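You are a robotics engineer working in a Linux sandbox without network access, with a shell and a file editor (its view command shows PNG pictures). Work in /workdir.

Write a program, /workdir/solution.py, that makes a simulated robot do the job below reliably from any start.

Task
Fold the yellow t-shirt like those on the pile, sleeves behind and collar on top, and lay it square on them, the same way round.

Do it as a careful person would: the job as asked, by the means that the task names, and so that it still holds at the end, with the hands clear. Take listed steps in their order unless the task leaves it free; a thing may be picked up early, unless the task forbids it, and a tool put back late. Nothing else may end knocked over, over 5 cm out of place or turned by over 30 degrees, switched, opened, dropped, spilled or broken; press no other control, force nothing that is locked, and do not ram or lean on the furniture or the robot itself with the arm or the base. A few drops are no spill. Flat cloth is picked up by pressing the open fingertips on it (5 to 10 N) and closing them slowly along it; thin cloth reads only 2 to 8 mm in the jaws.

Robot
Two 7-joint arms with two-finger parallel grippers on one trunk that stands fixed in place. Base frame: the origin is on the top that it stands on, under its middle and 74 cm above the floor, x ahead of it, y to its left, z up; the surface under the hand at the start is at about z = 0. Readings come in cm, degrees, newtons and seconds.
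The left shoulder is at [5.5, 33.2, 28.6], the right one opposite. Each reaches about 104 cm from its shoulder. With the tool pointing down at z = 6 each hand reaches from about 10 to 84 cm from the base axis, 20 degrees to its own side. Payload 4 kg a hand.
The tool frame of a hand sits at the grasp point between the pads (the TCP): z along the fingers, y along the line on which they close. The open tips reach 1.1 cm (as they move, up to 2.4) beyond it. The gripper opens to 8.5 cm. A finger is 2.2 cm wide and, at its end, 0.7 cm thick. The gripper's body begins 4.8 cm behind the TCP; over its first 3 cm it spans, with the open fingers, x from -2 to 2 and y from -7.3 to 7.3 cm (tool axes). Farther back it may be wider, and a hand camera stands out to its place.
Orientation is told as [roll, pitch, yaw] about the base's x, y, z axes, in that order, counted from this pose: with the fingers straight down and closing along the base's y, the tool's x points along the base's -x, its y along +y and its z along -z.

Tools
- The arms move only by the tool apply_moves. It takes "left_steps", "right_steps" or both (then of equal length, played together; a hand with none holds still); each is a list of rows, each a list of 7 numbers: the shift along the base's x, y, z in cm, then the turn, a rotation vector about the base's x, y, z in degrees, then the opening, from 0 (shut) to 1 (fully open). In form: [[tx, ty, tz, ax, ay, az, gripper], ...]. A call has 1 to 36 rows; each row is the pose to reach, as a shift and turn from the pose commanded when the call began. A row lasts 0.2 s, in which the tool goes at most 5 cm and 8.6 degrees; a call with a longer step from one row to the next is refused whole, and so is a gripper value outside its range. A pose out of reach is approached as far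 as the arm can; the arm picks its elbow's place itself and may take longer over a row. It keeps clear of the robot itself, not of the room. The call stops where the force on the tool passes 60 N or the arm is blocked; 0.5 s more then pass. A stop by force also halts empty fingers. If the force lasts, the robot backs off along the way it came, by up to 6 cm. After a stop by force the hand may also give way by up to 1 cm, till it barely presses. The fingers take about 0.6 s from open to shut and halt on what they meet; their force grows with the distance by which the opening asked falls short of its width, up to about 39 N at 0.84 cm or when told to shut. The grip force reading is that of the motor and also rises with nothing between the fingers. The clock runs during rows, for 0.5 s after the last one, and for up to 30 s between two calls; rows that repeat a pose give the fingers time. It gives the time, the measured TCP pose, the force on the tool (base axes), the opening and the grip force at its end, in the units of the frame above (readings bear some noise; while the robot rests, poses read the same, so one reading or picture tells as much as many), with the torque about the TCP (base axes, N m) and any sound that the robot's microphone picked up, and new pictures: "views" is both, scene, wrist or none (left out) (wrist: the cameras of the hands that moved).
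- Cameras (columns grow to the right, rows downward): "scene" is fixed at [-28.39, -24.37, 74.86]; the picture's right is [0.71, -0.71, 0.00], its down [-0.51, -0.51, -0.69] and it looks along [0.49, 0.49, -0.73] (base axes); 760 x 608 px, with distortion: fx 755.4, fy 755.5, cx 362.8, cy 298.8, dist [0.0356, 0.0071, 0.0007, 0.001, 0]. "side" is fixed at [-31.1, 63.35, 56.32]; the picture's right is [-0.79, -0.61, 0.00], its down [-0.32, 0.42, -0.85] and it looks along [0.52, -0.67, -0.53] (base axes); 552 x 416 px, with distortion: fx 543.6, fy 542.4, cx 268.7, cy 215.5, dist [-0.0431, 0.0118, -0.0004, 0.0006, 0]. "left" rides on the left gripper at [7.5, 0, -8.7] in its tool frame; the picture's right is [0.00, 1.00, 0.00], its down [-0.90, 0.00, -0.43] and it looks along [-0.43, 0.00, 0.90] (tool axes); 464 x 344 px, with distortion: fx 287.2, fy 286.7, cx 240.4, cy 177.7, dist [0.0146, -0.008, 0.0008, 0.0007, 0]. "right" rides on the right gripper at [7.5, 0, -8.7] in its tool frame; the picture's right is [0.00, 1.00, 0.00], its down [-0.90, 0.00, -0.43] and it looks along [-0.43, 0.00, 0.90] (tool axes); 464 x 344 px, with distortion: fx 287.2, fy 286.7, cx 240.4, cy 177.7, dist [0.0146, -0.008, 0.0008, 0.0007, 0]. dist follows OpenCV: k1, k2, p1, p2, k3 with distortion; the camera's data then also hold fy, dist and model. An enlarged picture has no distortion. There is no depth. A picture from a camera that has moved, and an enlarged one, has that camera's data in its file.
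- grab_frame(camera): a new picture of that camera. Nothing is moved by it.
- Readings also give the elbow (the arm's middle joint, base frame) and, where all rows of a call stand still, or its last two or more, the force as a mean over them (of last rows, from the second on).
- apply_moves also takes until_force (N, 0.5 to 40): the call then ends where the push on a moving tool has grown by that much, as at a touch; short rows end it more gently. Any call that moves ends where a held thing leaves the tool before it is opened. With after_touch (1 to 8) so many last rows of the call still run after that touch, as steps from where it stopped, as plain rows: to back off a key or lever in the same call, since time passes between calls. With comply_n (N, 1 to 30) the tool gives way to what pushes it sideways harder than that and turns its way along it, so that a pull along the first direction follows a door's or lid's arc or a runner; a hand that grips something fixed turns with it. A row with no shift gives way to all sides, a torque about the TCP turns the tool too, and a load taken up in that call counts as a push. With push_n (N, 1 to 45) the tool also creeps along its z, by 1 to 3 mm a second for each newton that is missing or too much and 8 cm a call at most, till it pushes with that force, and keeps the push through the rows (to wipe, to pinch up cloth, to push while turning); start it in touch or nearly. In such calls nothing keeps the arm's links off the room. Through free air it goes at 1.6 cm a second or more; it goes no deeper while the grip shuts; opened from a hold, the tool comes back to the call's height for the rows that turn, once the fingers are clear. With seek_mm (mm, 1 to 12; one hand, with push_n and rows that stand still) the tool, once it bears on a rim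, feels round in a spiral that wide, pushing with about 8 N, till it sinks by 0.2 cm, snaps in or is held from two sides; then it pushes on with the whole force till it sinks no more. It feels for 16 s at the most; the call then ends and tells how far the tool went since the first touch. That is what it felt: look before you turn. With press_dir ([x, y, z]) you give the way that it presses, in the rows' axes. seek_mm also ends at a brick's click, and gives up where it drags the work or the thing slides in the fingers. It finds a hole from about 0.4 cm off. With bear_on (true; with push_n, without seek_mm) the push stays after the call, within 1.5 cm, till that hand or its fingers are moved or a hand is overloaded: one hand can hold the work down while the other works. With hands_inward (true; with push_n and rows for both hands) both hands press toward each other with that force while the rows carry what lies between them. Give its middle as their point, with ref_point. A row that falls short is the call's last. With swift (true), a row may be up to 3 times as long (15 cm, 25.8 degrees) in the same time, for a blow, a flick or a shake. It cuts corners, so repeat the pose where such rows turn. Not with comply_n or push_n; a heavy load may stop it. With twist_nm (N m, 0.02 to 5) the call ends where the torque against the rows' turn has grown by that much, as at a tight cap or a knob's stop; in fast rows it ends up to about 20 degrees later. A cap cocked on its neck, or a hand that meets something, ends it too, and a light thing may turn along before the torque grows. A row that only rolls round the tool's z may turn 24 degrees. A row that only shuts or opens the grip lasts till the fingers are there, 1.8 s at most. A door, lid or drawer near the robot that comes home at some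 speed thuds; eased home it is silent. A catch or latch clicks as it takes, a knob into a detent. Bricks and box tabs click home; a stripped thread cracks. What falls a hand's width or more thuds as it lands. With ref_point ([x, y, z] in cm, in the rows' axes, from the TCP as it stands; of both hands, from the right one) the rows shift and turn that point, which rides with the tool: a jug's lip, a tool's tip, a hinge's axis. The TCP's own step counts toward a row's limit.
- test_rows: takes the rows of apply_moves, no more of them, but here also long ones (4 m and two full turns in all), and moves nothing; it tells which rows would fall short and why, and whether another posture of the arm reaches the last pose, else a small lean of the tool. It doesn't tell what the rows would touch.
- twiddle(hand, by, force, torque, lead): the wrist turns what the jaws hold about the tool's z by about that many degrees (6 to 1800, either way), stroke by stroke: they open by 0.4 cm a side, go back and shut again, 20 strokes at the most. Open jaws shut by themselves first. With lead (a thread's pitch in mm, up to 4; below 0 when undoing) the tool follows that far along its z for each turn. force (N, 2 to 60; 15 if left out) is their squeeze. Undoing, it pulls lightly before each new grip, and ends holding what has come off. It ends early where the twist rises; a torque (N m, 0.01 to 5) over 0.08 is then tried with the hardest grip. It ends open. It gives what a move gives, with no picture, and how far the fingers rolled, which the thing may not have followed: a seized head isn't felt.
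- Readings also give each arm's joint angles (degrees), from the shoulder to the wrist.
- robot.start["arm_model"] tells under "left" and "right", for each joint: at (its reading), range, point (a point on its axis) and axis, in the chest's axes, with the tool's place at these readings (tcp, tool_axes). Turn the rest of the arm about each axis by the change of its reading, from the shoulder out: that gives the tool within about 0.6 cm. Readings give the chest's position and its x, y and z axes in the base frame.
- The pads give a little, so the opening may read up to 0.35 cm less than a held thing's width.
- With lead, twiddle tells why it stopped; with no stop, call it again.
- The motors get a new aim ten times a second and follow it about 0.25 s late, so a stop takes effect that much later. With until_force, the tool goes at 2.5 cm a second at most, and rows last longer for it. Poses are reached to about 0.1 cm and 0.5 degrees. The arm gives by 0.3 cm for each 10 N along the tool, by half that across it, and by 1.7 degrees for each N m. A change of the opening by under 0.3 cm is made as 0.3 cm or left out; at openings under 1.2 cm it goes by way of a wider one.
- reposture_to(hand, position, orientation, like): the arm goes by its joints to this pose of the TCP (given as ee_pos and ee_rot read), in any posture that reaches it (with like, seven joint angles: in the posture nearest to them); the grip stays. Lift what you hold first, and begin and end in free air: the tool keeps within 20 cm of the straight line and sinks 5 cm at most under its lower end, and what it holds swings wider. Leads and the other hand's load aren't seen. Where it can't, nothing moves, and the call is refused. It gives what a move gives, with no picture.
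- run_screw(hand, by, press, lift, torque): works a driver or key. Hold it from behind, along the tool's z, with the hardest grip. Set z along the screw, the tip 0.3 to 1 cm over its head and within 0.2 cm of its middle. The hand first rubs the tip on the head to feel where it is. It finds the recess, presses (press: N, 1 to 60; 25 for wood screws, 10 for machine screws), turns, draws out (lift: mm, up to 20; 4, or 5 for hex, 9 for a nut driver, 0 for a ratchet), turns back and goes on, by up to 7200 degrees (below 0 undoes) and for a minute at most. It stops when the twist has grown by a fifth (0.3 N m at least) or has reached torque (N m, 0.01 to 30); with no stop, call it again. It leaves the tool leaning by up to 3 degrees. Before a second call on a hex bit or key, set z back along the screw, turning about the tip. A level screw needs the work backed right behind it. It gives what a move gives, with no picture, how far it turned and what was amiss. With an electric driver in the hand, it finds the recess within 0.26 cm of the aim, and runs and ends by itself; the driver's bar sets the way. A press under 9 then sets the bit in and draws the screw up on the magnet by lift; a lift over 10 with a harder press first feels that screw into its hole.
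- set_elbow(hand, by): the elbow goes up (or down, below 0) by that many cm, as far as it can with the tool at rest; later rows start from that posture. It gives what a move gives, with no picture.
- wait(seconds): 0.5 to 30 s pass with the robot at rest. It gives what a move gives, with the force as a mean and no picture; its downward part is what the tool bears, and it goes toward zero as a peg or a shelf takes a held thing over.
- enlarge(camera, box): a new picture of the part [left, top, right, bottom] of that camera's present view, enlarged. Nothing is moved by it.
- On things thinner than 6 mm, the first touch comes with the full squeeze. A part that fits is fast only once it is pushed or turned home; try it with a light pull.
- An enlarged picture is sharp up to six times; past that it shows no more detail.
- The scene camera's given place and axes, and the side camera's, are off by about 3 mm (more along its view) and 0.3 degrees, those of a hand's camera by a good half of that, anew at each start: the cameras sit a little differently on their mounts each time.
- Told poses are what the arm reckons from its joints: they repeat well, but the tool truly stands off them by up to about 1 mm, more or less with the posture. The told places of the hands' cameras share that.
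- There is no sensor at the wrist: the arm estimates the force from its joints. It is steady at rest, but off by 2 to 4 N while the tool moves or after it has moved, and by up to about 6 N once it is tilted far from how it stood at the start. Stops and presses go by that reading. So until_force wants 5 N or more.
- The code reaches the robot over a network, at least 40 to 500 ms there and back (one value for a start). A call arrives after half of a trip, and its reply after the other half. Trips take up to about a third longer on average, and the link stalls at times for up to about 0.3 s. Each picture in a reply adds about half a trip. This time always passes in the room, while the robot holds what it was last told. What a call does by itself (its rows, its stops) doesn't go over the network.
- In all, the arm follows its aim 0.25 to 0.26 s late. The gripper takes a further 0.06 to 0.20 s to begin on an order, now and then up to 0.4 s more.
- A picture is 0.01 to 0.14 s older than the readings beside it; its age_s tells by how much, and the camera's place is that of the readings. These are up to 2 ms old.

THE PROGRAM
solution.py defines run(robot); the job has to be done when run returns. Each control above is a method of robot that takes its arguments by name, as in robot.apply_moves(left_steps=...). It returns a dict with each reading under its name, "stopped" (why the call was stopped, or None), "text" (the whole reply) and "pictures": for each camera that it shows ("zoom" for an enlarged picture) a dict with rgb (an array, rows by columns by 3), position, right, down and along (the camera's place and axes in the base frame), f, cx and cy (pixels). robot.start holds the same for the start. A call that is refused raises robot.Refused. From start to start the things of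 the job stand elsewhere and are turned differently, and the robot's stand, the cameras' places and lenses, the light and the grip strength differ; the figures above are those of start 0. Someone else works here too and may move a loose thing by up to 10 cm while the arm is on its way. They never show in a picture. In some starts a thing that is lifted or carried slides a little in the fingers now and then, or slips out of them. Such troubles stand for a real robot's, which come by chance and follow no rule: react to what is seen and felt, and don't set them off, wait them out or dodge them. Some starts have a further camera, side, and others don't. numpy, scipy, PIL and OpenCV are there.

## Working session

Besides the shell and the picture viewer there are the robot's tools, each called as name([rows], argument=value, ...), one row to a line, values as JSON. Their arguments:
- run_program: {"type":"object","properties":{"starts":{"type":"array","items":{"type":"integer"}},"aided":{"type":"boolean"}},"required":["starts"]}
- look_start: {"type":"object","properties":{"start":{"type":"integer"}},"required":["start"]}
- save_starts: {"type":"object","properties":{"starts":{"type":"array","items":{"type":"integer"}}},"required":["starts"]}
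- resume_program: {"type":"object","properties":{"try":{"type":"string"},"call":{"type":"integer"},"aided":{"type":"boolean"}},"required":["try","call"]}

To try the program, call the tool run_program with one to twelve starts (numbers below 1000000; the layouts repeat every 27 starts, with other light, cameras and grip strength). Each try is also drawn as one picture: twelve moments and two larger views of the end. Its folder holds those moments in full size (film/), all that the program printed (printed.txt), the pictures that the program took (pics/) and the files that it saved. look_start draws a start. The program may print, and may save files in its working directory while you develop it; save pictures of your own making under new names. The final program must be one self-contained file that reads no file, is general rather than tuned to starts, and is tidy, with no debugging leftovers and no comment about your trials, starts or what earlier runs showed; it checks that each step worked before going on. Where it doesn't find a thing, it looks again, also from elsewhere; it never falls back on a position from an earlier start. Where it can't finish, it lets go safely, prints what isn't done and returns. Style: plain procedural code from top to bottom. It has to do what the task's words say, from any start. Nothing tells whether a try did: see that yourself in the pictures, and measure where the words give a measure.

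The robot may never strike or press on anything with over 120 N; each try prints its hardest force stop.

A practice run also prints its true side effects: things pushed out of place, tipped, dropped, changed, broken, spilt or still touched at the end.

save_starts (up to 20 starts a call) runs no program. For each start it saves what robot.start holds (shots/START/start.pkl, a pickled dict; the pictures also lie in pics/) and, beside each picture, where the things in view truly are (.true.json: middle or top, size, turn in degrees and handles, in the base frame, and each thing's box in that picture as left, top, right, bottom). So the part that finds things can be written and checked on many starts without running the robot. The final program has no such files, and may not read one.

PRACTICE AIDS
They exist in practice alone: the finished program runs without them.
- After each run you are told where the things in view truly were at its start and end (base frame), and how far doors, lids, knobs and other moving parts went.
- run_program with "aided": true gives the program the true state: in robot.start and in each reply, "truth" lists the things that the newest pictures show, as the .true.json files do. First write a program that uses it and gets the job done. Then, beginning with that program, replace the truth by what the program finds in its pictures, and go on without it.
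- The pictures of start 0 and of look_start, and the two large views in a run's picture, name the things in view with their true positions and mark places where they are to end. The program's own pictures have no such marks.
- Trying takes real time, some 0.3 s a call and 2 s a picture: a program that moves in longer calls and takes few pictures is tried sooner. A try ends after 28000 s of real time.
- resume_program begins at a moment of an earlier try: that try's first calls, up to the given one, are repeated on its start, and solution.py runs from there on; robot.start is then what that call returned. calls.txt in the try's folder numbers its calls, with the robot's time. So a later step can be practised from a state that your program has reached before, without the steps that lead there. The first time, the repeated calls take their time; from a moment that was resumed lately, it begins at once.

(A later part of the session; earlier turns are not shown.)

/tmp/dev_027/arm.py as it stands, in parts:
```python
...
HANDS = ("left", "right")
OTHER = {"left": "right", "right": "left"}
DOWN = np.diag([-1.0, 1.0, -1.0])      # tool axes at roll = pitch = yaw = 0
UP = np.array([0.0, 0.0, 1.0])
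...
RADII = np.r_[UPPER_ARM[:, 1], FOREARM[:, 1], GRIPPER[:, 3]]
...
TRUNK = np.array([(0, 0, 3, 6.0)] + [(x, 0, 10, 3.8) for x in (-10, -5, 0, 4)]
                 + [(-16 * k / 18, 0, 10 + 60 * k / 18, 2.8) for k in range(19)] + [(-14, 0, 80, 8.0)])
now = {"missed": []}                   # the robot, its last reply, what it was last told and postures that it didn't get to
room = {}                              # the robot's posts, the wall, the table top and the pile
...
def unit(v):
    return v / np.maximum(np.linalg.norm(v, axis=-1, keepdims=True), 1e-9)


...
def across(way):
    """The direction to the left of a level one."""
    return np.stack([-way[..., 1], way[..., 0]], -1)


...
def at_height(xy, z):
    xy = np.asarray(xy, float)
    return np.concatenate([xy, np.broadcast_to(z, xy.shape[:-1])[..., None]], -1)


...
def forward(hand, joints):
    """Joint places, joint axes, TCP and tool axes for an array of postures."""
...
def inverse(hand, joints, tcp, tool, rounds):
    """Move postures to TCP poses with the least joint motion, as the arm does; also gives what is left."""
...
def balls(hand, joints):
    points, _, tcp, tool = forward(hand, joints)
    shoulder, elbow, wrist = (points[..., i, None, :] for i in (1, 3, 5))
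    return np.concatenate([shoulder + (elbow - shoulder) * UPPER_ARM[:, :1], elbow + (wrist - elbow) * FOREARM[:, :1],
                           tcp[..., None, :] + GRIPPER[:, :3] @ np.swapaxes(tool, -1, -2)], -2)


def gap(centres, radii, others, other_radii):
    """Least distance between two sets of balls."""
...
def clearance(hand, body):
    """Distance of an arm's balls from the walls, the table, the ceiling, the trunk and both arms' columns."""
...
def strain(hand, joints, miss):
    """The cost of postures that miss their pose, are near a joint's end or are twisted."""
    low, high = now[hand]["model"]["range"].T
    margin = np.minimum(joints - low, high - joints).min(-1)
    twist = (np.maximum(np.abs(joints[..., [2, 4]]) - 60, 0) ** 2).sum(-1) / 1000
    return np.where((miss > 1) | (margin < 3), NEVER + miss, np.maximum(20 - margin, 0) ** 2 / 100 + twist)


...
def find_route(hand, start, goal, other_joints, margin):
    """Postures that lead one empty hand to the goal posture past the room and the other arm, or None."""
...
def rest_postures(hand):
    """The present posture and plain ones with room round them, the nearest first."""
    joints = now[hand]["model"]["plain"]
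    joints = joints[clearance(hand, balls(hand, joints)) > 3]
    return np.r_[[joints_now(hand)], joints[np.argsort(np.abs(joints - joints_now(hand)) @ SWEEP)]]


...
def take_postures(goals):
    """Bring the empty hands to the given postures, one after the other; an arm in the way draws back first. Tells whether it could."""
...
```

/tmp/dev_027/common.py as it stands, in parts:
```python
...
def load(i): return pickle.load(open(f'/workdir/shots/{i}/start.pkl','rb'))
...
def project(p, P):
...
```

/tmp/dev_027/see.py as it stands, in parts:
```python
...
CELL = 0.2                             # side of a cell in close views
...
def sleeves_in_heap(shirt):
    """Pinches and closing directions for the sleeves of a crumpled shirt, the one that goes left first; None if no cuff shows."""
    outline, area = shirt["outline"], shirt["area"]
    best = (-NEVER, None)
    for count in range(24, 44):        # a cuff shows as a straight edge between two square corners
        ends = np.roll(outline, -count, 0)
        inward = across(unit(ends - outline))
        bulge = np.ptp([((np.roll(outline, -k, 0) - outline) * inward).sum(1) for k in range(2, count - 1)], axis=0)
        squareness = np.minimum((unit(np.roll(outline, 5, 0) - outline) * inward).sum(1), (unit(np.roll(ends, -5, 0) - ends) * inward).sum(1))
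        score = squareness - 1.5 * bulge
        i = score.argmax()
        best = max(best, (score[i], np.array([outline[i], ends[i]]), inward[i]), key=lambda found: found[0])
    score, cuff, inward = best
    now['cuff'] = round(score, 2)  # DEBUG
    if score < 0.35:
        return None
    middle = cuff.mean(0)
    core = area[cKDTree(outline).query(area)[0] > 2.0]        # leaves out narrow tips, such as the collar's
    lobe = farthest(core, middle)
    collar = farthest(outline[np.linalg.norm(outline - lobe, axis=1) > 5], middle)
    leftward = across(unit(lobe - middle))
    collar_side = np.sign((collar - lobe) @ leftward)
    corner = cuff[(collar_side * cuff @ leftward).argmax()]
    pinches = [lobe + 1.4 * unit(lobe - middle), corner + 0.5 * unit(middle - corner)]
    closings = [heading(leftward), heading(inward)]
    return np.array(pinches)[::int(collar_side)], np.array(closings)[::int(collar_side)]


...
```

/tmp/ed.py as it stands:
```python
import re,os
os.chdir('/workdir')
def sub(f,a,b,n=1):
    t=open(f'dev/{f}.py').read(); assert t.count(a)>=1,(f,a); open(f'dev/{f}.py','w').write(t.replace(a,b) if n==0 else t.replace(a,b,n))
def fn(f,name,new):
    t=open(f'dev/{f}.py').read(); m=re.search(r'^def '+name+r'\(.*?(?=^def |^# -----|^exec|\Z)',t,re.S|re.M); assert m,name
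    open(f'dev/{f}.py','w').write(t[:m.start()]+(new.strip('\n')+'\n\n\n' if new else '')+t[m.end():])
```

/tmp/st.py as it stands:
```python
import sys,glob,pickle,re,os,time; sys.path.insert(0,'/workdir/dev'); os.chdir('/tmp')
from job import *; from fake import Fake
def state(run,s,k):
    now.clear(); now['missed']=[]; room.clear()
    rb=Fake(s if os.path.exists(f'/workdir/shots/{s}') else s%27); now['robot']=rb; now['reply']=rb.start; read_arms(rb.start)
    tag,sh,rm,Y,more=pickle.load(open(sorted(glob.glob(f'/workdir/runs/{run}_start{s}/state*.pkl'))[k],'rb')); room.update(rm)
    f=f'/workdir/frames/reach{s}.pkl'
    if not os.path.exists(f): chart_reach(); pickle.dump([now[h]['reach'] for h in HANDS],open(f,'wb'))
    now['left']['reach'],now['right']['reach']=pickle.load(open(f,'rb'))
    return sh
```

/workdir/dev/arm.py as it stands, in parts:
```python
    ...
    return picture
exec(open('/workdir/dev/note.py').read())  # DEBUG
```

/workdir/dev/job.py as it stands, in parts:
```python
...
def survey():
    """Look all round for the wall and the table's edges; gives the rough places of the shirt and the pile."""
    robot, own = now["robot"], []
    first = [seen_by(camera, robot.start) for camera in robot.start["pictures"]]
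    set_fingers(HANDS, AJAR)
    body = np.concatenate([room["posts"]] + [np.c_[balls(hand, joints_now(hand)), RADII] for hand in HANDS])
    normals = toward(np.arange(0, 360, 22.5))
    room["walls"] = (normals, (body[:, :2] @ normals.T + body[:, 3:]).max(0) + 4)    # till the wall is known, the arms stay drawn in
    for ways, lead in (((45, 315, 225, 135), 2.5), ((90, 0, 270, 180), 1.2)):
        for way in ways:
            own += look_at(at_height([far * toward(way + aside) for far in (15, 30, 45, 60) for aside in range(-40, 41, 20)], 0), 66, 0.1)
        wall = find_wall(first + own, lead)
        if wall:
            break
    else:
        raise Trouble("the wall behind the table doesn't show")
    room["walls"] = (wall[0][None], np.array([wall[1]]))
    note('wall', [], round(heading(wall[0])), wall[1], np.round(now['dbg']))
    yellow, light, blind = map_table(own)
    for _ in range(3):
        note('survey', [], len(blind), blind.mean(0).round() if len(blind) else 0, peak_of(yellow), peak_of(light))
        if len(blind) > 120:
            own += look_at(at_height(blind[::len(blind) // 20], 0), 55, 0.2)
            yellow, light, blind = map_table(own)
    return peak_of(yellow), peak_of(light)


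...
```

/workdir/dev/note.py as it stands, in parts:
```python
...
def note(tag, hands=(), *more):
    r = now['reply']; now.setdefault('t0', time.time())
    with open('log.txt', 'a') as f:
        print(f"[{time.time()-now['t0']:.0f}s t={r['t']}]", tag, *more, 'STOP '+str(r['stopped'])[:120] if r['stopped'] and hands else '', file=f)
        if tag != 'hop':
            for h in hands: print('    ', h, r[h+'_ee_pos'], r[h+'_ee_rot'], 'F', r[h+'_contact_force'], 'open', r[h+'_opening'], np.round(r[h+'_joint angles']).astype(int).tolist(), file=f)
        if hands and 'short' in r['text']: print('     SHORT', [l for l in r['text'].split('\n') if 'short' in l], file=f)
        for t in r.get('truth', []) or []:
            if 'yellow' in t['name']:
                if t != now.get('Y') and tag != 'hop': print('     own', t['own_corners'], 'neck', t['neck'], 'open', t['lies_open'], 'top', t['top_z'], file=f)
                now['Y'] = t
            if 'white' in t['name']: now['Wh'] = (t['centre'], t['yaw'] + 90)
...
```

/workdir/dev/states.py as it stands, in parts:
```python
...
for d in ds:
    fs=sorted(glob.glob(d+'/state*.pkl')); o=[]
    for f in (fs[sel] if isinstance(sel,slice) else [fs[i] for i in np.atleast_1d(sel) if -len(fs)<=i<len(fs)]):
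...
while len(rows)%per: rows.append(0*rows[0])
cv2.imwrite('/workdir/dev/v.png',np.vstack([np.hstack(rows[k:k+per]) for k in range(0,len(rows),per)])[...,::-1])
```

```bash
cd /workdir; awk '/=== spread/{f=1} f' runs/030_start697/log.txt | grep -v '\] hop\|own\|^     \|move' | cut -c1-260 | head -60; ls runs/030_start697/pics | tail
```

```text
[966s t=360.2] === spread [ 8.9 -1.2] 1 
[966s t=360.2] plan 79.8 {'left': ([-20.2, -12.0, 0.1], [0.01, -0.34, -0.94], 30), 'right': ([-28.4, -26.3, 0.1], [-0.08, -0.15, -0.98], 0)} 
[995s t=381.7] test every row is in reach 
[1152s t=396.8] carried True 10 10 
[1153s t=396.8] NO WAY {'left': ([158.0, 34.0, 38.0, 106.0, -29.0, 31.0, -16.0], [58.0, 7.0, -14.0, 94.0, -36.0, 71.0, 89.0]), 'right': ([175.0, 19.0, 13.0, 130.0, 147.0, -13.0, -71.0], [38.0, 38.0, 1.0, 58.0, -0.0, 85.0, 90.0])} 
[1153s t=396.8] no way to look left 1.1 
[1153s t=396.8] NO WAY {'left': ([158.0, 34.0, 38.0, 106.0, -29.0, 31.0, -16.0], [161.0, 8.0, 10.0, 77.0, 32.0, 85.0, -58.0]), 'right': ([175.0, 19.0, 13.0, 130.0, 147.0, -13.0, -71.0], [171.0, 19.0, -42.0, 123.0, 18.0, 44.0, -110.0])} 
[1153s t=396.8] no way to look left 2.0 
[1154s t=396.8] NO WAY {'left': ([158.0, 34.0, 38.0, 106.0, -29.0, 31.0, -16.0], [63.0, 6.0, -8.0, 62.0, -29.0, 97.0, 40.0]), 'right': ([175.0, 19.0, 13.0, 130.0, 147.0, -13.0, -71.0], [64.0, 3.0, -1.0, 138.0, 0.0, 38.0, -90.0])} 
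[1154s t=396.8] no way to look left 2.0 
[1154s t=396.8] NO WAY {'right': ([175.0, 19.0, 13.0, 130.0, 147.0, -13.0, -71.0], [138.0, -24.0, -25.0, 81.0, -1.0, 107.0, -12.0]), 'left': ([158.0, 34.0, 38.0, 106.0, -29.0, 31.0, -16.0], [135.0, 27.0, -0.0, 103.0, 0.0, 50.0, -90.0])} 
[1154s t=396.8] no way to look right 2.9 
[1155s t=396.8] NO WAY {'right': ([175.0, 19.0, 13.0, 130.0, 147.0, -13.0, -71.0], [64.0, 5.0, -6.0, 97.0, -21.0, 109.0, 138.0]), 'left': ([158.0, 34.0, 38.0, 106.0, -29.0, 31.0, -16.0], [156.0, 14.0, -8.0, 124.0, 3.0, 42.0, -93.0])} 
[1155s t=396.8] no way to look right 3.2 
[1156s t=396.8] NO WAY {'left': ([158.0, 34.0, 38.0, 106.0, -29.0, 31.0, -16.0], [59.0, 28.0, -9.0, 35.0, -36.0, 114.0, 67.0]), 'right': ([175.0, 19.0, 13.0, 130.0, 147.0, -13.0, -71.0], [106.0, -13.0, -0.0, 97.0, -0.0, 96.0, 91.0])} 
[1156s t=396.8] no way to look left 4.9 
[1156s t=396.8] NO WAY {'left': ([158.0, 34.0, 38.0, 106.0, -29.0, 31.0, -16.0], [170.0, 11.0, 1.0, 107.0, 49.0, 75.0, -130.0]), 'right': ([175.0, 19.0, 13.0, 130.0, 147.0, -13.0, -71.0], [171.0, 19.0, -42.0, 123.0, 18.0, 44.0, -110.0])} 
[1156s t=396.8] no way to look left 5.5 
[1157s t=396.8] NO WAY {'right': ([175.0, 19.0, 13.0, 130.0, 147.0, -13.0, -71.0], [141.0, -5.0, -98.0, 98.0, 20.0, 106.0, -149.0]), 'left': ([158.0, 34.0, 38.0, 106.0, -29.0, 31.0, -16.0], [135.0, 27.0, -0.0, 103.0, 0.0, 50.0, -90.0])} 
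[1157s t=396.8] no way to look right 7.0 
[1157s t=396.8] NO WAY {'right': ([175.0, 19.0, 13.0, 130.0, 147.0, -13.0, -71.0], [151.0, -22.0, 0.0, 97.0, 3.0, 98.0, -92.0]), 'left': ([158.0, 34.0, 38.0, 106.0, -29.0, 31.0, -16.0], [156.0, 14.0, -8.0, 124.0, 3.0, 42.0, -93.0])} 
[1157s t=396.8] no way to look right 9.4 
[1157s t=396.8] NO WAY {'right': ([175.0, 19.0, 13.0, 130.0, 147.0, -13.0, -71.0], [159.0, 6.0, -24.0, 77.0, 13.0, 110.0, -118.0]), 'left': ([158.0, 34.0, 38.0, 106.0, -29.0, 31.0, -16.0], [135.0, 27.0, -0.0, 103.0, 0.0, 50.0, -90.0])} 
[1157s t=396.8] no way to look right 10.4 
[1158s t=396.8] NO WAY {'left': ([158.0, 34.0, 38.0, 106.0, -29.0, 31.0, -16.0], [166.0, 9.0, -23.0, 82.0, 48.0, 108.0, -124.0]), 'right': ([175.0, 19.0, 13.0, 130.0, 147.0, -13.0, -71.0], [155.0, 3.0, -23.0, 109.0, 1.0, 68.0, -91.0])} 
[1158s t=396.8] no way to look left 12.8 
[1159s t=396.8] NO WAY {'left': ([158.0, 34.0, 38.0, 106.0, -29.0, 31.0, -16.0], [69.0, -6.0, -7.0, 72.0, -28.0, 94.0, 70.0]), 'right': ([175.0, 19.0, 13.0, 130.0, 147.0, -13.0, -71.0], [78.0, -13.0, -0.0, 97.0, -0.0, 96.0, -89.0])} 
[1159s t=396.8] no way to look left 18.0 
[1159s t=396.8] NO WAY {'left': ([158.0, 34.0, 38.0, 106.0, -29.0, 31.0, -16.0], [155.0, 9.0, 6.0, 54.0, 20.0, 102.0, 43.0]), 'right': ([175.0, 19.0, 13.0, 130.0, 147.0, -13.0, -71.0], [156.0, 4.0, -38.0, 108.0, 3.0, 68.0, -93.0])} 
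[1159s t=396.8] no way to look left 21.0 
[1159s t=396.8] NO WAY {'left': ([158.0, 34.0, 38.0, 106.0, -29.0, 31.0, -16.0], [143.0, -12.0, -50.0, 83.0, 42.0, 110.0, -88.0]), 'right': ([175.0, 19.0, 13.0, 130.0, 147.0, -13.0, -71.0], [171.0, 19.0, -42.0, 123.0, 18.0, 44.0, -110.0])} 
[1159s t=396.8] no way to look left 21.3 
[1160s t=396.8] NO WAY {'left': ([158.0, 34.0, 38.0, 106.0, -29.0, 31.0, -16.0], [162.0, -24.0, 3.0, 94.0, 36.0, 91.0, -98.0]), 'right': ([175.0, 19.0, 13.0, 130.0, 147.0, -13.0, -71.0], [66.0, 38.0, 1.0, 58.0, -0.0, 85.0, 90.0])} 
[1160s t=396.8] no way to look left 22.9 
[1161s t=396.8] TROUBLE the shirt doesn't show whole 
091_left.json
091_left.png
112_left.json
112_left.png
123_left.json
123_left.png
137_left.json
137_left.png
148_left.json
148_left.png
```

```bash
cd /workdir; cat > /tmp/h8.py <<'E'
import sys,glob,re,pickle; sys.path.insert(0,'/workdir/dev')
from job import *
o=[]
for r in sys.argv[1:]:
  for d in sorted(glob.glob(f'/workdir/runs/{r}_start*'),key=lambda d:int(d.split('start')[-1])%27):
    t=open(d+'/log.txt').read()
    if '=== lay' not in t: continue
    pre,post=t.split('=== lay',1); k=len([m for m in re.findall(r'\] shirt \d .* hidden (\d+) slant (\S+)',pre)])
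    fs=sorted(glob.glob(d+'/state*.pkl')); S=[pickle.load(open(f,'rb')) for f in fs[:5]]
    last=re.findall(r'\] shirt \d \[([^\]]*)\]',pre)[-1]; c=np.array(last.split(),float)
    tag,sh,rm,Y,more=min(S,key=lambda s:np.linalg.norm(s[1]['area'].mean(0)-c)); room.update(rm)
    pl=re.findall(r'\] plan (\S+) (.*)',post.split('carried')[0])[-1]; G=eval(pl[1])
    mv=re.findall(r'\] move \w+ .*\n((?:     (?:left|right) .*\n){2})',post)
    g=lambda m:{h:(float(z),float(o)) for h,z,o in re.findall(r'(left|right) .* F \[\S+ \S+ (\S+)\] open (\S+)',m)}
    C=np.array(Y['own_corners'])[:,:2]; a=unit(across(C[2]-C[3])); b=across(a); px=11; ga=np.arange(15,-15,-1/px)
    P=c+ga[:,None,None]*a+ga[None,:,None]*b; uv=project(sh['pictures'][0],at_height(P,1.2))[0].astype(np.float32); v=cv2.remap(sh['pictures'][0]['rgb'],uv,None,cv2.INTER_LINEAR).astype(float)
    v=np.clip(v*(215/np.percentile(v.max(2),95)),0,255).astype(np.uint8)
    to=lambda q:tuple(((15-np.array([(q-c)@b,(q-c)@a]))*px).astype(int).tolist())
    for h,(p,z,sk) in G.items():
        m=re.search(h+r' \[[^\]]*\] \[([^\]]*)\]',mv[0]); R=Rotation.from_euler('xyz',np.array(m[1].split(','),float),degrees=True).as_matrix()@DOWN; y=R[:2,1]; p=np.array(p[:2])
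        cv2.line(v,to(p-1.6*y),to(p+1.6*y),(255,0,0),2); cv2.putText(v,'%.2f>%.2f'%(g(mv[1])[h][1],g(mv[2])[h][1]),tuple(np.clip(np.array(to(p))+(-30,25),10,250).tolist()),0,0.45,(0,0,255),1)
    for q in C: cv2.circle(v,to(q),3,(0,160,0),-1)
    la=re.search(r'\] laid (\S+ \S+)',post)
    cv2.putText(v,d[-3:]+' '+(la[1] if la else ''),(3,14),0,0.5,(255,0,0),1); o.append(v)
while len(o)%6: o.append(0*o[0])
cv2.imwrite('/workdir/dev/v.png',np.vstack([np.hstack(o[k:k+6]) for k in range(0,len(o),6)])[...,::-1])
E
python /tmp/h8.py 030 027 023
```

```text
(no output)
```

View /workdir/dev/v.png

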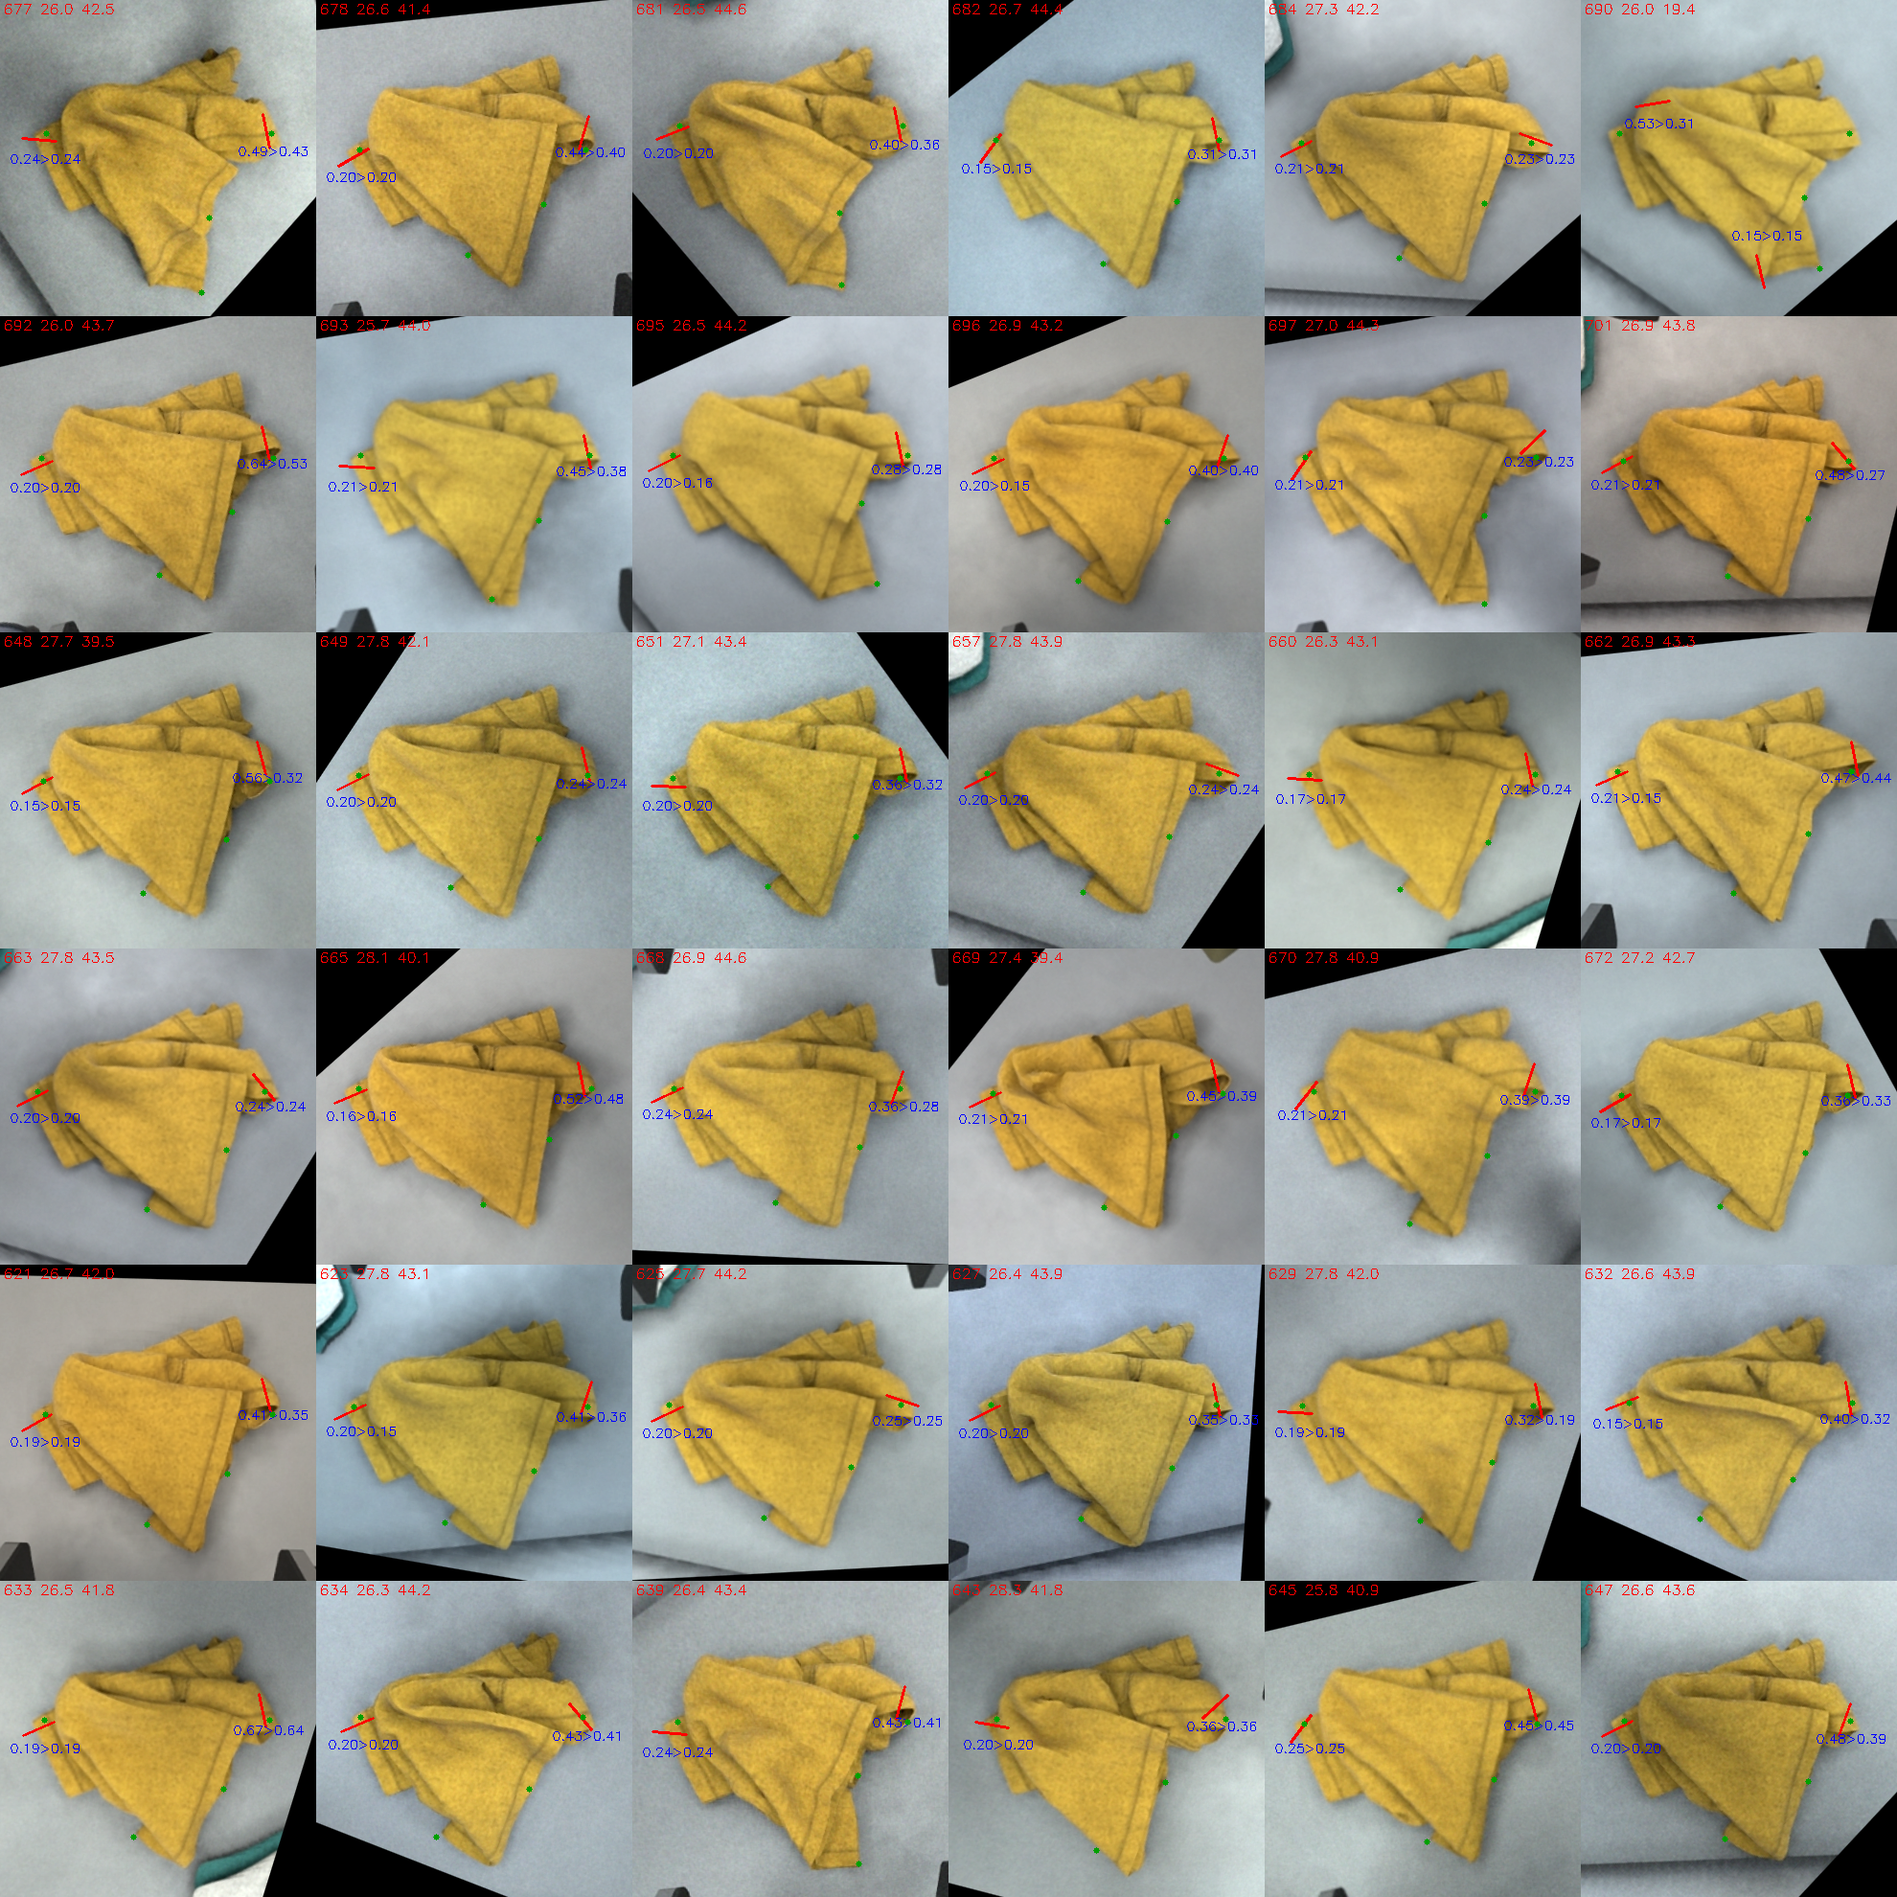

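```bash
cd /workdir; cat > /tmp/h9.py <<'E'
import sys,glob,re,pickle; sys.path.insert(0,'/workdir/dev')
from job import *
rows=[]
for d in sorted(glob.glob('/workdir/runs/0[23]*_start*')):
    if not os.path.exists(d+'/log.txt'): continue
    for k,f in enumerate(sorted(glob.glob(d+'/state*.pkl'))[:4]):
        try: tag,sh,rm,Y,more=pickle.load(open(f,'rb'))
        except Exception: continue
        if not Y or Y['lies_open']>0.33 or 'outline' not in sh: break
        if len(sh['area'])*CELL**2>340: break
        outline,area=sh['outline'],sh['area']; C=np.array(Y['own_corners'])[:,:2]; cand=[]
        core=area[cKDTree(outline).query(area)[0]>2.0]
        for count in range(24,44):
            ends=np.roll(outline,-count,0); inward=across(unit(ends-outline))
            bulge=np.ptp([((np.roll(outline,-k,0)-outline)*inward).sum(1) for k in range(2,count-1)],axis=0)
            sq=np.minimum((unit(np.roll(outline,5,0)-outline)*inward).sum(1),(unit(np.roll(ends,-5,0)-ends)*inward).sum(1))
            sc=sq-1.5*bulge; mid=(outline+ends)/2
            cand+=[(sc[i],count,mid[i]) for i in np.argsort(-sc)[:12]]
        good=[c for c in cand if np.linalg.norm(c[2]-C[3])<5]; bad=[c for c in cand if np.linalg.norm(c[2]-C[3])>=5]
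        g=max(good,key=lambda c:c[0]) if good else (-9,0,C[3]); b=max(bad,key=lambda c:c[0]) if bad else (-9,0,C[3])
        far=lambda m:np.linalg.norm(core-m,axis=1).max()
        rows.append((g[0]-b[0],d[-12:],k,'good %.2f n%d far %.1f'%(g[0],g[1],far(g[2])),'bad %.2f n%d far %.1f'%(b[0],b[1],far(b[2])),g[1],far(g[2])))
rows.sort(key=lambda r:r[0]); print(len(rows))
for r in rows[:14]: print(*r[1:5])
print(np.percentile([r[5] for r in rows],[0,5,50,95,100]),np.percentile([r[6] for r in rows],[0,5,50,95,100]))
E
python /tmp/h9.py
```

```text
154
022_start607 0 good -9.00 n0 far 18.1 bad 0.10 n26 far 13.0
026_start645 0 good -9.00 n0 far 11.4 bad -0.01 n24 far 18.4
030_start690 3 good -0.04 n43 far 22.9 bad 0.23 n24 far 19.4
030_start690 2 good -0.03 n32 far 21.9 bad 0.04 n24 far 24.4
030_start690 1 good 0.66 n30 far 19.7 bad 0.68 n25 far 18.5
022_start612 1 good 0.74 n30 far 19.2 bad 0.73 n24 far 19.4
023_start629 0 good 0.59 n31 far 19.8 bad 0.39 n24 far 19.8
030_start695 1 good 0.73 n30 far 20.0 bad 0.50 n24 far 20.2
027_start663 1 good 0.69 n31 far 19.4 bad 0.42 n24 far 17.7
022_start617 0 good 0.64 n30 far 19.8 bad 0.36 n24 far 19.4
023_start634 1 good 0.74 n29 far 18.9 bad 0.44 n24 far 18.1
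023_start627 1 good 0.74 n29 far 19.7 bad 0.44 n24 far 17.5
021_start553 1 good 0.80 n30 far 19.2 bad 0.50 n24 far 18.2
030_start681 1 good 0.67 n31 far 19.1 bad 0.36 n24 far 18.8
[ 0. 29. 30. 32. 43.] [ 7.6235611  18.6795125  19.28566747 20.22748346 22.90435643]
```

```bash
cd /workdir; sed -i 's/range(24,44)/range(29,36)/' /tmp/h9.py; python /tmp/h9.py; awk '/=== spread/{f=1} f' runs/030_start697/log.txt | grep -v 'own' | cut -c1-200 | sed -n 1,45p
```

```text
154
030_start690 3 good -9.00 n0 far 25.0 bad 0.01 n29 far 25.0
026_start645 0 good -9.00 n0 far 11.4 bad -0.02 n29 far 17.9
022_start607 0 good -9.00 n0 far 18.1 bad -0.05 n29 far 12.7
030_start690 2 good -0.03 n32 far 21.9 bad -0.03 n29 far 24.4
030_start690 1 good 0.66 n30 far 19.7 bad 0.29 n29 far 18.0
022_start607 2 good 0.69 n29 far 17.2 bad 0.25 n33 far 14.6
021_start500 2 good 0.64 n30 far 20.1 bad 0.12 n29 far 17.4
022_start610 0 good 0.70 n31 far 18.9 bad 0.05 n30 far 16.2
021_start511 0 good 0.70 n31 far 19.2 bad 0.03 n32 far 16.7
027_start662 1 good 0.55 n30 far 20.9 bad -0.16 n33 far 17.3
022_start607 3 good 0.67 n30 far 9.7 bad -0.04 n29 far 11.0
020_start383 0 good 0.63 n30 far 18.9 bad -0.09 n31 far 16.2
030_start690 0 good 0.68 n30 far 19.2 bad -0.05 n29 far 16.2
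023_start629 1 good 0.69 n30 far 20.6 bad -0.06 n31 far 17.4
[ 0. 29. 30. 32. 33.] [ 7.6235611  18.6795125  19.27419594 20.22748346 25.00443678]
[966s t=360.2] === spread [ 8.9 -1.2] 1 
[966s t=360.2] plan 79.8 {'left': ([-20.2, -12.0, 0.1], [0.01, -0.34, -0.94], 30), 'right': ([-28.4, -26.3, 0.1], [-0.08, -0.15, -0.98], 0)} 
[975s t=367.3] hop left [93, 0, 0, 86, 0, 94, -90] 
[978s t=369.0] hop left [106, -13, 0, 97, 0, 96, -89] 
[981s t=371.2] hop left [134, -10, -1, 121, 0, 69, -89] 
[982s t=372.9] hop left [149, 2, 0, 109, 0, 68, -90] 
[987s t=377.1] hop left [151, 35, 33, 108, -15, 26, -23] 
[991s t=379.4] hop right [139, 7, -68, 115, -1, 52, 88] 
[994s t=381.7] hop right [131, 27, -37, 122, 11, 34, 67] 
[995s t=381.7] test every row is in reach 
[996s t=381.7] moved? 0.0 0.32000000000000006 181.36000000000004 
[1004s t=383.9] move True 
     left [-20.11, -11.31, 2.76] [0.0, 20.1, 91.0] F [0.6, 0.3, 6.2] open 3.2 [144, 44, 24, 111, -17, 12, -24]
     right [-28.28, -25.95, 2.67] [0.2, 10.0, 60.9] F [-0.9, 1.5, 6.1] open 3.2 [140, 39, -27, 126, 24, 17, 57]
[1026s t=385.2] move True 
     left [-20.11, -11.31, 2.86] [0.0, 20.3, 91.0] F [0.6, -0.5, 4.4] open 0.12 [144, 44, 24, 111, -17, 12, -24]
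     right [-28.22, -25.94, 2.75] [0.1, 9.9, 60.8] F [0.7, 0.9, 5.9] open 0.21 [140, 38, -27, 127, 24, 18, 57]
[1121s t=393.6] move True 
     left [-24.21, -8.92, 3.46] [5.7, 16.8, 91.9] F [1.2, -0.9, 0.4] open 0.12 [146, 43, 25, 111, -38, 16, -6]
     right [-31.91, -24.08, 3.36] [19.5, 6.9, 62.4] F [-0.2, 1.5, 1.3] open 0.21 [142, 39, -32, 137, 127, 21, -48]
[1152s t=396.8] move True 
     left [-25.88, -7.96, 12.6] [5.8, 16.7, 92.0] F [0.8, -0.9, 0.5] open 3.13 [158, 34, 38, 106, -29, 31, -16]
     right [-33.64, -23.09, 12.59] [19.5, 6.8, 62.3] F [-1.4, -0.7, -0.2] open 3.2 [175, 19, 13, 130, 147, -13, -71]
[1152s t=396.8] carried True 10 10 
[1153s t=396.8] NO WAY {'left': ([158.0, 34.0, 38.0, 106.0, -29.0, 31.0, -16.0], [58.0, 7.0, -14.0, 94.0, -36.0, 71.0, 89.0]), 'right': ([175.0, 19.0, 13.0, 130.0, 147.0, -13.0, -71.0], [38.0, 38.0, 1
[1153s t=396.8] no way to look left 1.1 
[1153s t=396.8] NO WAY {'left': ([158.0, 34.0, 38.0, 106.0, -29.0, 31.0, -16.0], [161.0, 8.0, 10.0, 77.0, 32.0, 85.0, -58.0]), 'right': ([175.0, 19.0, 13.0, 130.0, 147.0, -13.0, -71.0], [171.0, 19.0, 
[1153s t=396.8] no way to look left 2.0 
[1154s t=396.8] NO WAY {'left': ([158.0, 34.0, 38.0, 106.0, -29.0, 31.0, -16.0], [63.0, 6.0, -8.0, 62.0, -29.0, 97.0, 40.0]), 'right': ([175.0, 19.0, 13.0, 130.0, 147.0, -13.0, -71.0], [64.0, 3.0, -1.
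[1154s t=396.8] no way to look left 2.0 
[1154s t=396.8] NO WAY {'right': ([175.0, 19.0, 13.0, 130.0, 147.0, -13.0, -71.0], [138.0, -24.0, -25.0, 81.0, -1.0, 107.0, -12.0]), 'left': ([158.0, 34.0, 38.0, 106.0, -29.0, 31.0, -16.0], [135.0, 27
[1154s t=396.8] no way to look right 2.9 
[1155s t=396.8] NO WAY {'right': ([175.0, 19.0, 13.0, 130.0, 147.0, -13.0, -71.0], [64.0, 5.0, -6.0, 97.0, -21.0, 109.0, 138.0]), 'left': ([158.0, 34.0, 38.0, 106.0, -29.0, 31.0, -16.0], [156.0, 14.0,
[1155s t=396.8] no way to look right 3.2 
[1156s t=396.8] NO WAY {'left': ([158.0, 34.0, 38.0, 106.0, -29.0, 31.0, -16.0], [59.0, 28.0, -9.0, 35.0, -36.0, 114.0, 67.0]), 'right': ([175.0, 19.0, 13.0, 130.0, 147.0, -13.0, -71.0], [106.0, -13.0
[1156s t=396.8] no way to look left 4.9 
[1156s t=396.8] NO WAY {'left': ([158.0, 34.0, 38.0, 106.0, -29.0, 31.0, -16.0], [170.0, 11.0, 1.0, 107.0, 49.0, 75.0, -130.0]), 'right': ([175.0, 19.0, 13.0, 130.0, 147.0, -13.0, -71.0], [171.0, 19.0
[1156s t=396.8] no way to look left 5.5 
[1157s t=396.8] NO WAY {'right': ([175.0, 19.0, 13.0, 130.0, 147.0, -13.0, -71.0], [141.0, -5.0, -98.0, 98.0, 20.0, 106.0, -149.0]), 'left': ([158.0, 34.0, 38.0, 106.0, -29.0, 31.0, -16.0], [135.0, 27
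[1157s t=396.8] no way to look right 7.0 
[1157s t=396.8] NO WAY {'right': ([175.0, 19.0, 13.0, 130.0, 147.0, -13.0, -71.0], [151.0, -22.0, 0.0, 97.0, 3.0, 98.0, -92.0]), 'left': ([158.0, 34.0, 38.0, 106.0, -29.0, 31.0, -16.0], [156.0, 14.0, 
[1157s t=396.8] no way to look right 9.4 
[1157s t=396.8] NO WAY {'right': ([175.0, 19.0, 13.0, 130.0, 147.0, -13.0, -71.0], [159.0, 6.0, -24.0, 77.0, 13.0, 110.0, -118.0]), 'left': ([158.0, 34.0, 38.0, 106.0, -29.0, 31.0, -16.0], [135.0, 27.
[1157s t=396.8] no way to look right 10.4 
[1158s t=396.8] NO WAY {'left': ([158.0, 34.0, 38.0, 106.0, -29.0, 31.0, -16.0], [166.0, 9.0, -23.0, 82.0, 48.0, 108.0, -124.0]), 'right': ([175.0, 19.0, 13.0, 130.0, 147.0, -13.0, -71.0], [155.0, 3.0
```

```bash
cd /workdir; export OMP_NUM_THREADS=1 OPENBLAS_NUM_THREADS=1; sed -i 's/for count in range(24, 44):        # a cuff shows as a straight edge between two square corners/for count in range(29, 36):        # a cuff shows as a straight edge, 7 to 9 cm long, between two square corners/' dev/see.py; cat > /tmp/h10.py <<'E'
from st import *
sh=state('030',697,-1)
Q={'left':np.array([158,34,38,106,-29,31,-16.]),'right':np.array([175,19,13,130,147,-13,-71.])}
now['robot'].q=dict(Q); now['reply']=now['robot'].rep(0)
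for h in HANDS:
    b=balls(h,Q[h]); print(h,'clear',clearance(h,b).round(1),'wall',(room['walls'][1]-2-b[:,:2]@room['walls'][0][0]-RADII).min().round(1),'trunk',gap(b,RADII,TRUNK[:,:3],TRUNK[:,3]).round(1),'self',gap(b[10:],RADII[10:],b[1:3],RADII[1:3]).round(1),now[h]['model']['range'].T)
print('between',gap(balls('left',Q['left']),RADII,balls('right',Q['right']),RADII))
for h in HANDS:
    R=rest_postures(h)[1:]
    for m in (2,0): print(h,m,[find_route(h,Q[h],r,Q[OTHER[h]],m) is not None for r in R[:60:6]])
for rise in (5,10,15):
    q={}
    for h in HANDS:
        _,_,t,T=forward(h,Q[h]); q[h]=Q[h]
        for z in np.linspace(0,rise,6): q[h],miss=inverse(h,q[h],t+z*UP,T,4)
    print(rise,[(q[h].round(),clearance(h,balls(h,q[h])).round(1)) for h in HANDS],gap(balls('left',q['left']),RADII,balls('right',q['right']),RADII))
    for h in HANDS:
        R=rest_postures(h)[1:]; print(h,[find_route(h,q[h],r,q[OTHER[h]],0) is not None for r in R[:60:6]])
E
cd /tmp; python h10.py; sed -n 318,323p /workdir/dev/arm.py
```

```text
left clear 4.9 wall 4.9 trunk 5.4 self 33.4 [[-175. -126. -175.    2. -175. -117. -175.]
 [ 175.  126.  175.  145.  175.  117.  175.]]
right clear -0.3 wall -0.3 trunk 18.9 self 23.2 [[-175. -126. -175.    2. -175. -117. -175.]
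 [ 175.  126.  175.  145.  175.  117.  175.]]
between 4.636199951171875
left 2 [True, True, True, True, True, True, True, True, True, True]
left 0 [True, True, True, True, True, True, True, True, True, True]
right 2 [False, False, False, False, False, False, False, False, False, False]
right 0 [False, False, False, False, False, False, False, False, False, False]
5 [(array([162.,  30.,  43., 102., -24.,  39., -20.]), np.float64(4.2)), (array([175.,  12.,  13., 126., 165., -23., -89.]), np.float64(-0.2))] 4.153537750244141
left [True, True, True, True, True, True, True, True, True, True]
right [False, False, False, False, False, False, False, False, False, False]
10 [(array([164.,  26.,  47.,  98., -20.,  47., -23.]), np.float64(3.0)), (array([175.,   6.,  12., 121., 173., -33., -97.]), np.float64(-0.2))] 4.4891815185546875
left [True, True, True, True, True, True, True, True, True, True]
right [False, False, False, False, False, False, False, False, False, False]
15 [(array([166.,  23.,  49.,  92., -17.,  55., -25.]), np.float64(1.6)), (array([ 175.,    2.,   11.,  114.,  175.,  -43., -100.]), np.float64(-0.3))] 4.677028656005859
left [True, True, True, True, True, True, True, True, True, True]
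right [False, False, False, False, False, False, False, False, False, False]
    nodes = np.r_[aside[strain(hand, aside, miss) < 4], plain[np.abs(plain[:, 0] - ends[:, 0].mean()) < np.ptp(ends[:, 0]) / 2 + 70]]
    nodes = np.r_[ends, nodes[spare(nodes) > min(least.min(), 1.5)]]
    lengths = np.linalg.norm((nodes[:, None] - nodes) * SWEEP, axis=-1)
    is_plain = np.isin(nodes[:, 0], plain[:, 0])
    linked = lengths.argsort(1).argsort(1) < 7
    linked |= (lengths + NEVER * ~is_plain).argsort(1).argsort(1) < np.where(np.arange(len(nodes)) < 2, 40, 5)[:, None]
```

```bash
cd /workdir; export OMP_NUM_THREADS=1 OPENBLAS_NUM_THREADS=1; cat > /tmp/e4.py <<'E'
from ed import *
sub('arm','aside[strain(hand, aside, miss) < 4]','aside[strain(hand, aside, miss) < 4 + strain(hand, ends, 0)[:, None]]')
E
python /tmp/e4.py; cd /tmp; cat >> h10.py <<'E'
print(take_postures({'left':np.array([58.0, 7.0, -14.0, 94.0, -36.0, 71.0, 89.0]),'right':np.array([38.0, 38.0, 1.0, 58.0, -0.0, 85.0, 90.0])}))
os.system('tail -12 log.txt')
E
python h10.py | tail -28
```

```text
[0s t=6.0] hop right [161, 10, -64, 137, 14, 40, -106] 
[0s t=8.0] hop right [120, -13, 0, 97, 0, 96, -89] 
[0s t=10.0] hop right [92, -13, 0, 97, 0, 96, -89] 
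[0s t=12.0] hop right [38, 38, 1, 58, 0, 85, 90] 
[0s t=14.0] hop left [148, 3, -1, 138, 0, 38, 90] 
[0s t=16.0] hop left [120, -10, -1, 121, 0, 69, 91] 
[0s t=18.0] hop left [78, -10, -1, 121, 0, 69, 91] 
[0s t=20.0] hop left [65, 2, 0, 109, 0, 68, 90] 
[0s t=22.0] hop left [58, 7, -14, 94, -36, 71, 89] 
left clear 4.9 wall 4.9 trunk 5.4 self 33.4 [[-175. -126. -175.    2. -175. -117. -175.]
 [ 175.  126.  175.  145.  175.  117.  175.]]
right clear -0.3 wall -0.3 trunk 18.9 self 23.2 [[-175. -126. -175.    2. -175. -117. -175.]
 [ 175.  126.  175.  145.  175.  117.  175.]]
between 4.636199951171875
left 2 [True, True, True, True, True, True, True, True, True, True]
left 0 [True, True, True, True, True, True, True, True, True, True]
right 2 [False, True, True, True, True, True, True, True, True, True]
right 0 [True, True, True, True, True, True, True, True, True, True]
5 [(array([162.,  30.,  43., 102., -24.,  39., -20.]), np.float64(4.2)), (array([175.,  12.,  13., 126., 165., -23., -89.]), np.float64(-0.2))] 4.153537750244141
left [True, True, True, True, True, True, True, True, True, True]
right [False, False, False, False, False, False, False, False, False, False]
10 [(array([164.,  26.,  47.,  98., -20.,  47., -23.]), np.float64(3.0)), (array([175.,   6.,  12., 121., 173., -33., -97.]), np.float64(-0.2))] 4.4891815185546875
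left [True, True, True, True, True, True, True, True, True, True]
right [True, True, True, True, True, True, True, True, True, True]
15 [(array([166.,  23.,  49.,  92., -17.,  55., -25.]), np.float64(1.6)), (array([ 175.,    2.,   11.,  114.,  175.,  -43., -100.]), np.float64(-0.3))] 4.677028656005859
left [True, True, True, True, True, True, True, True, True, True]
right [False, False, False, False, False, False, False, False, False, False]
True
```

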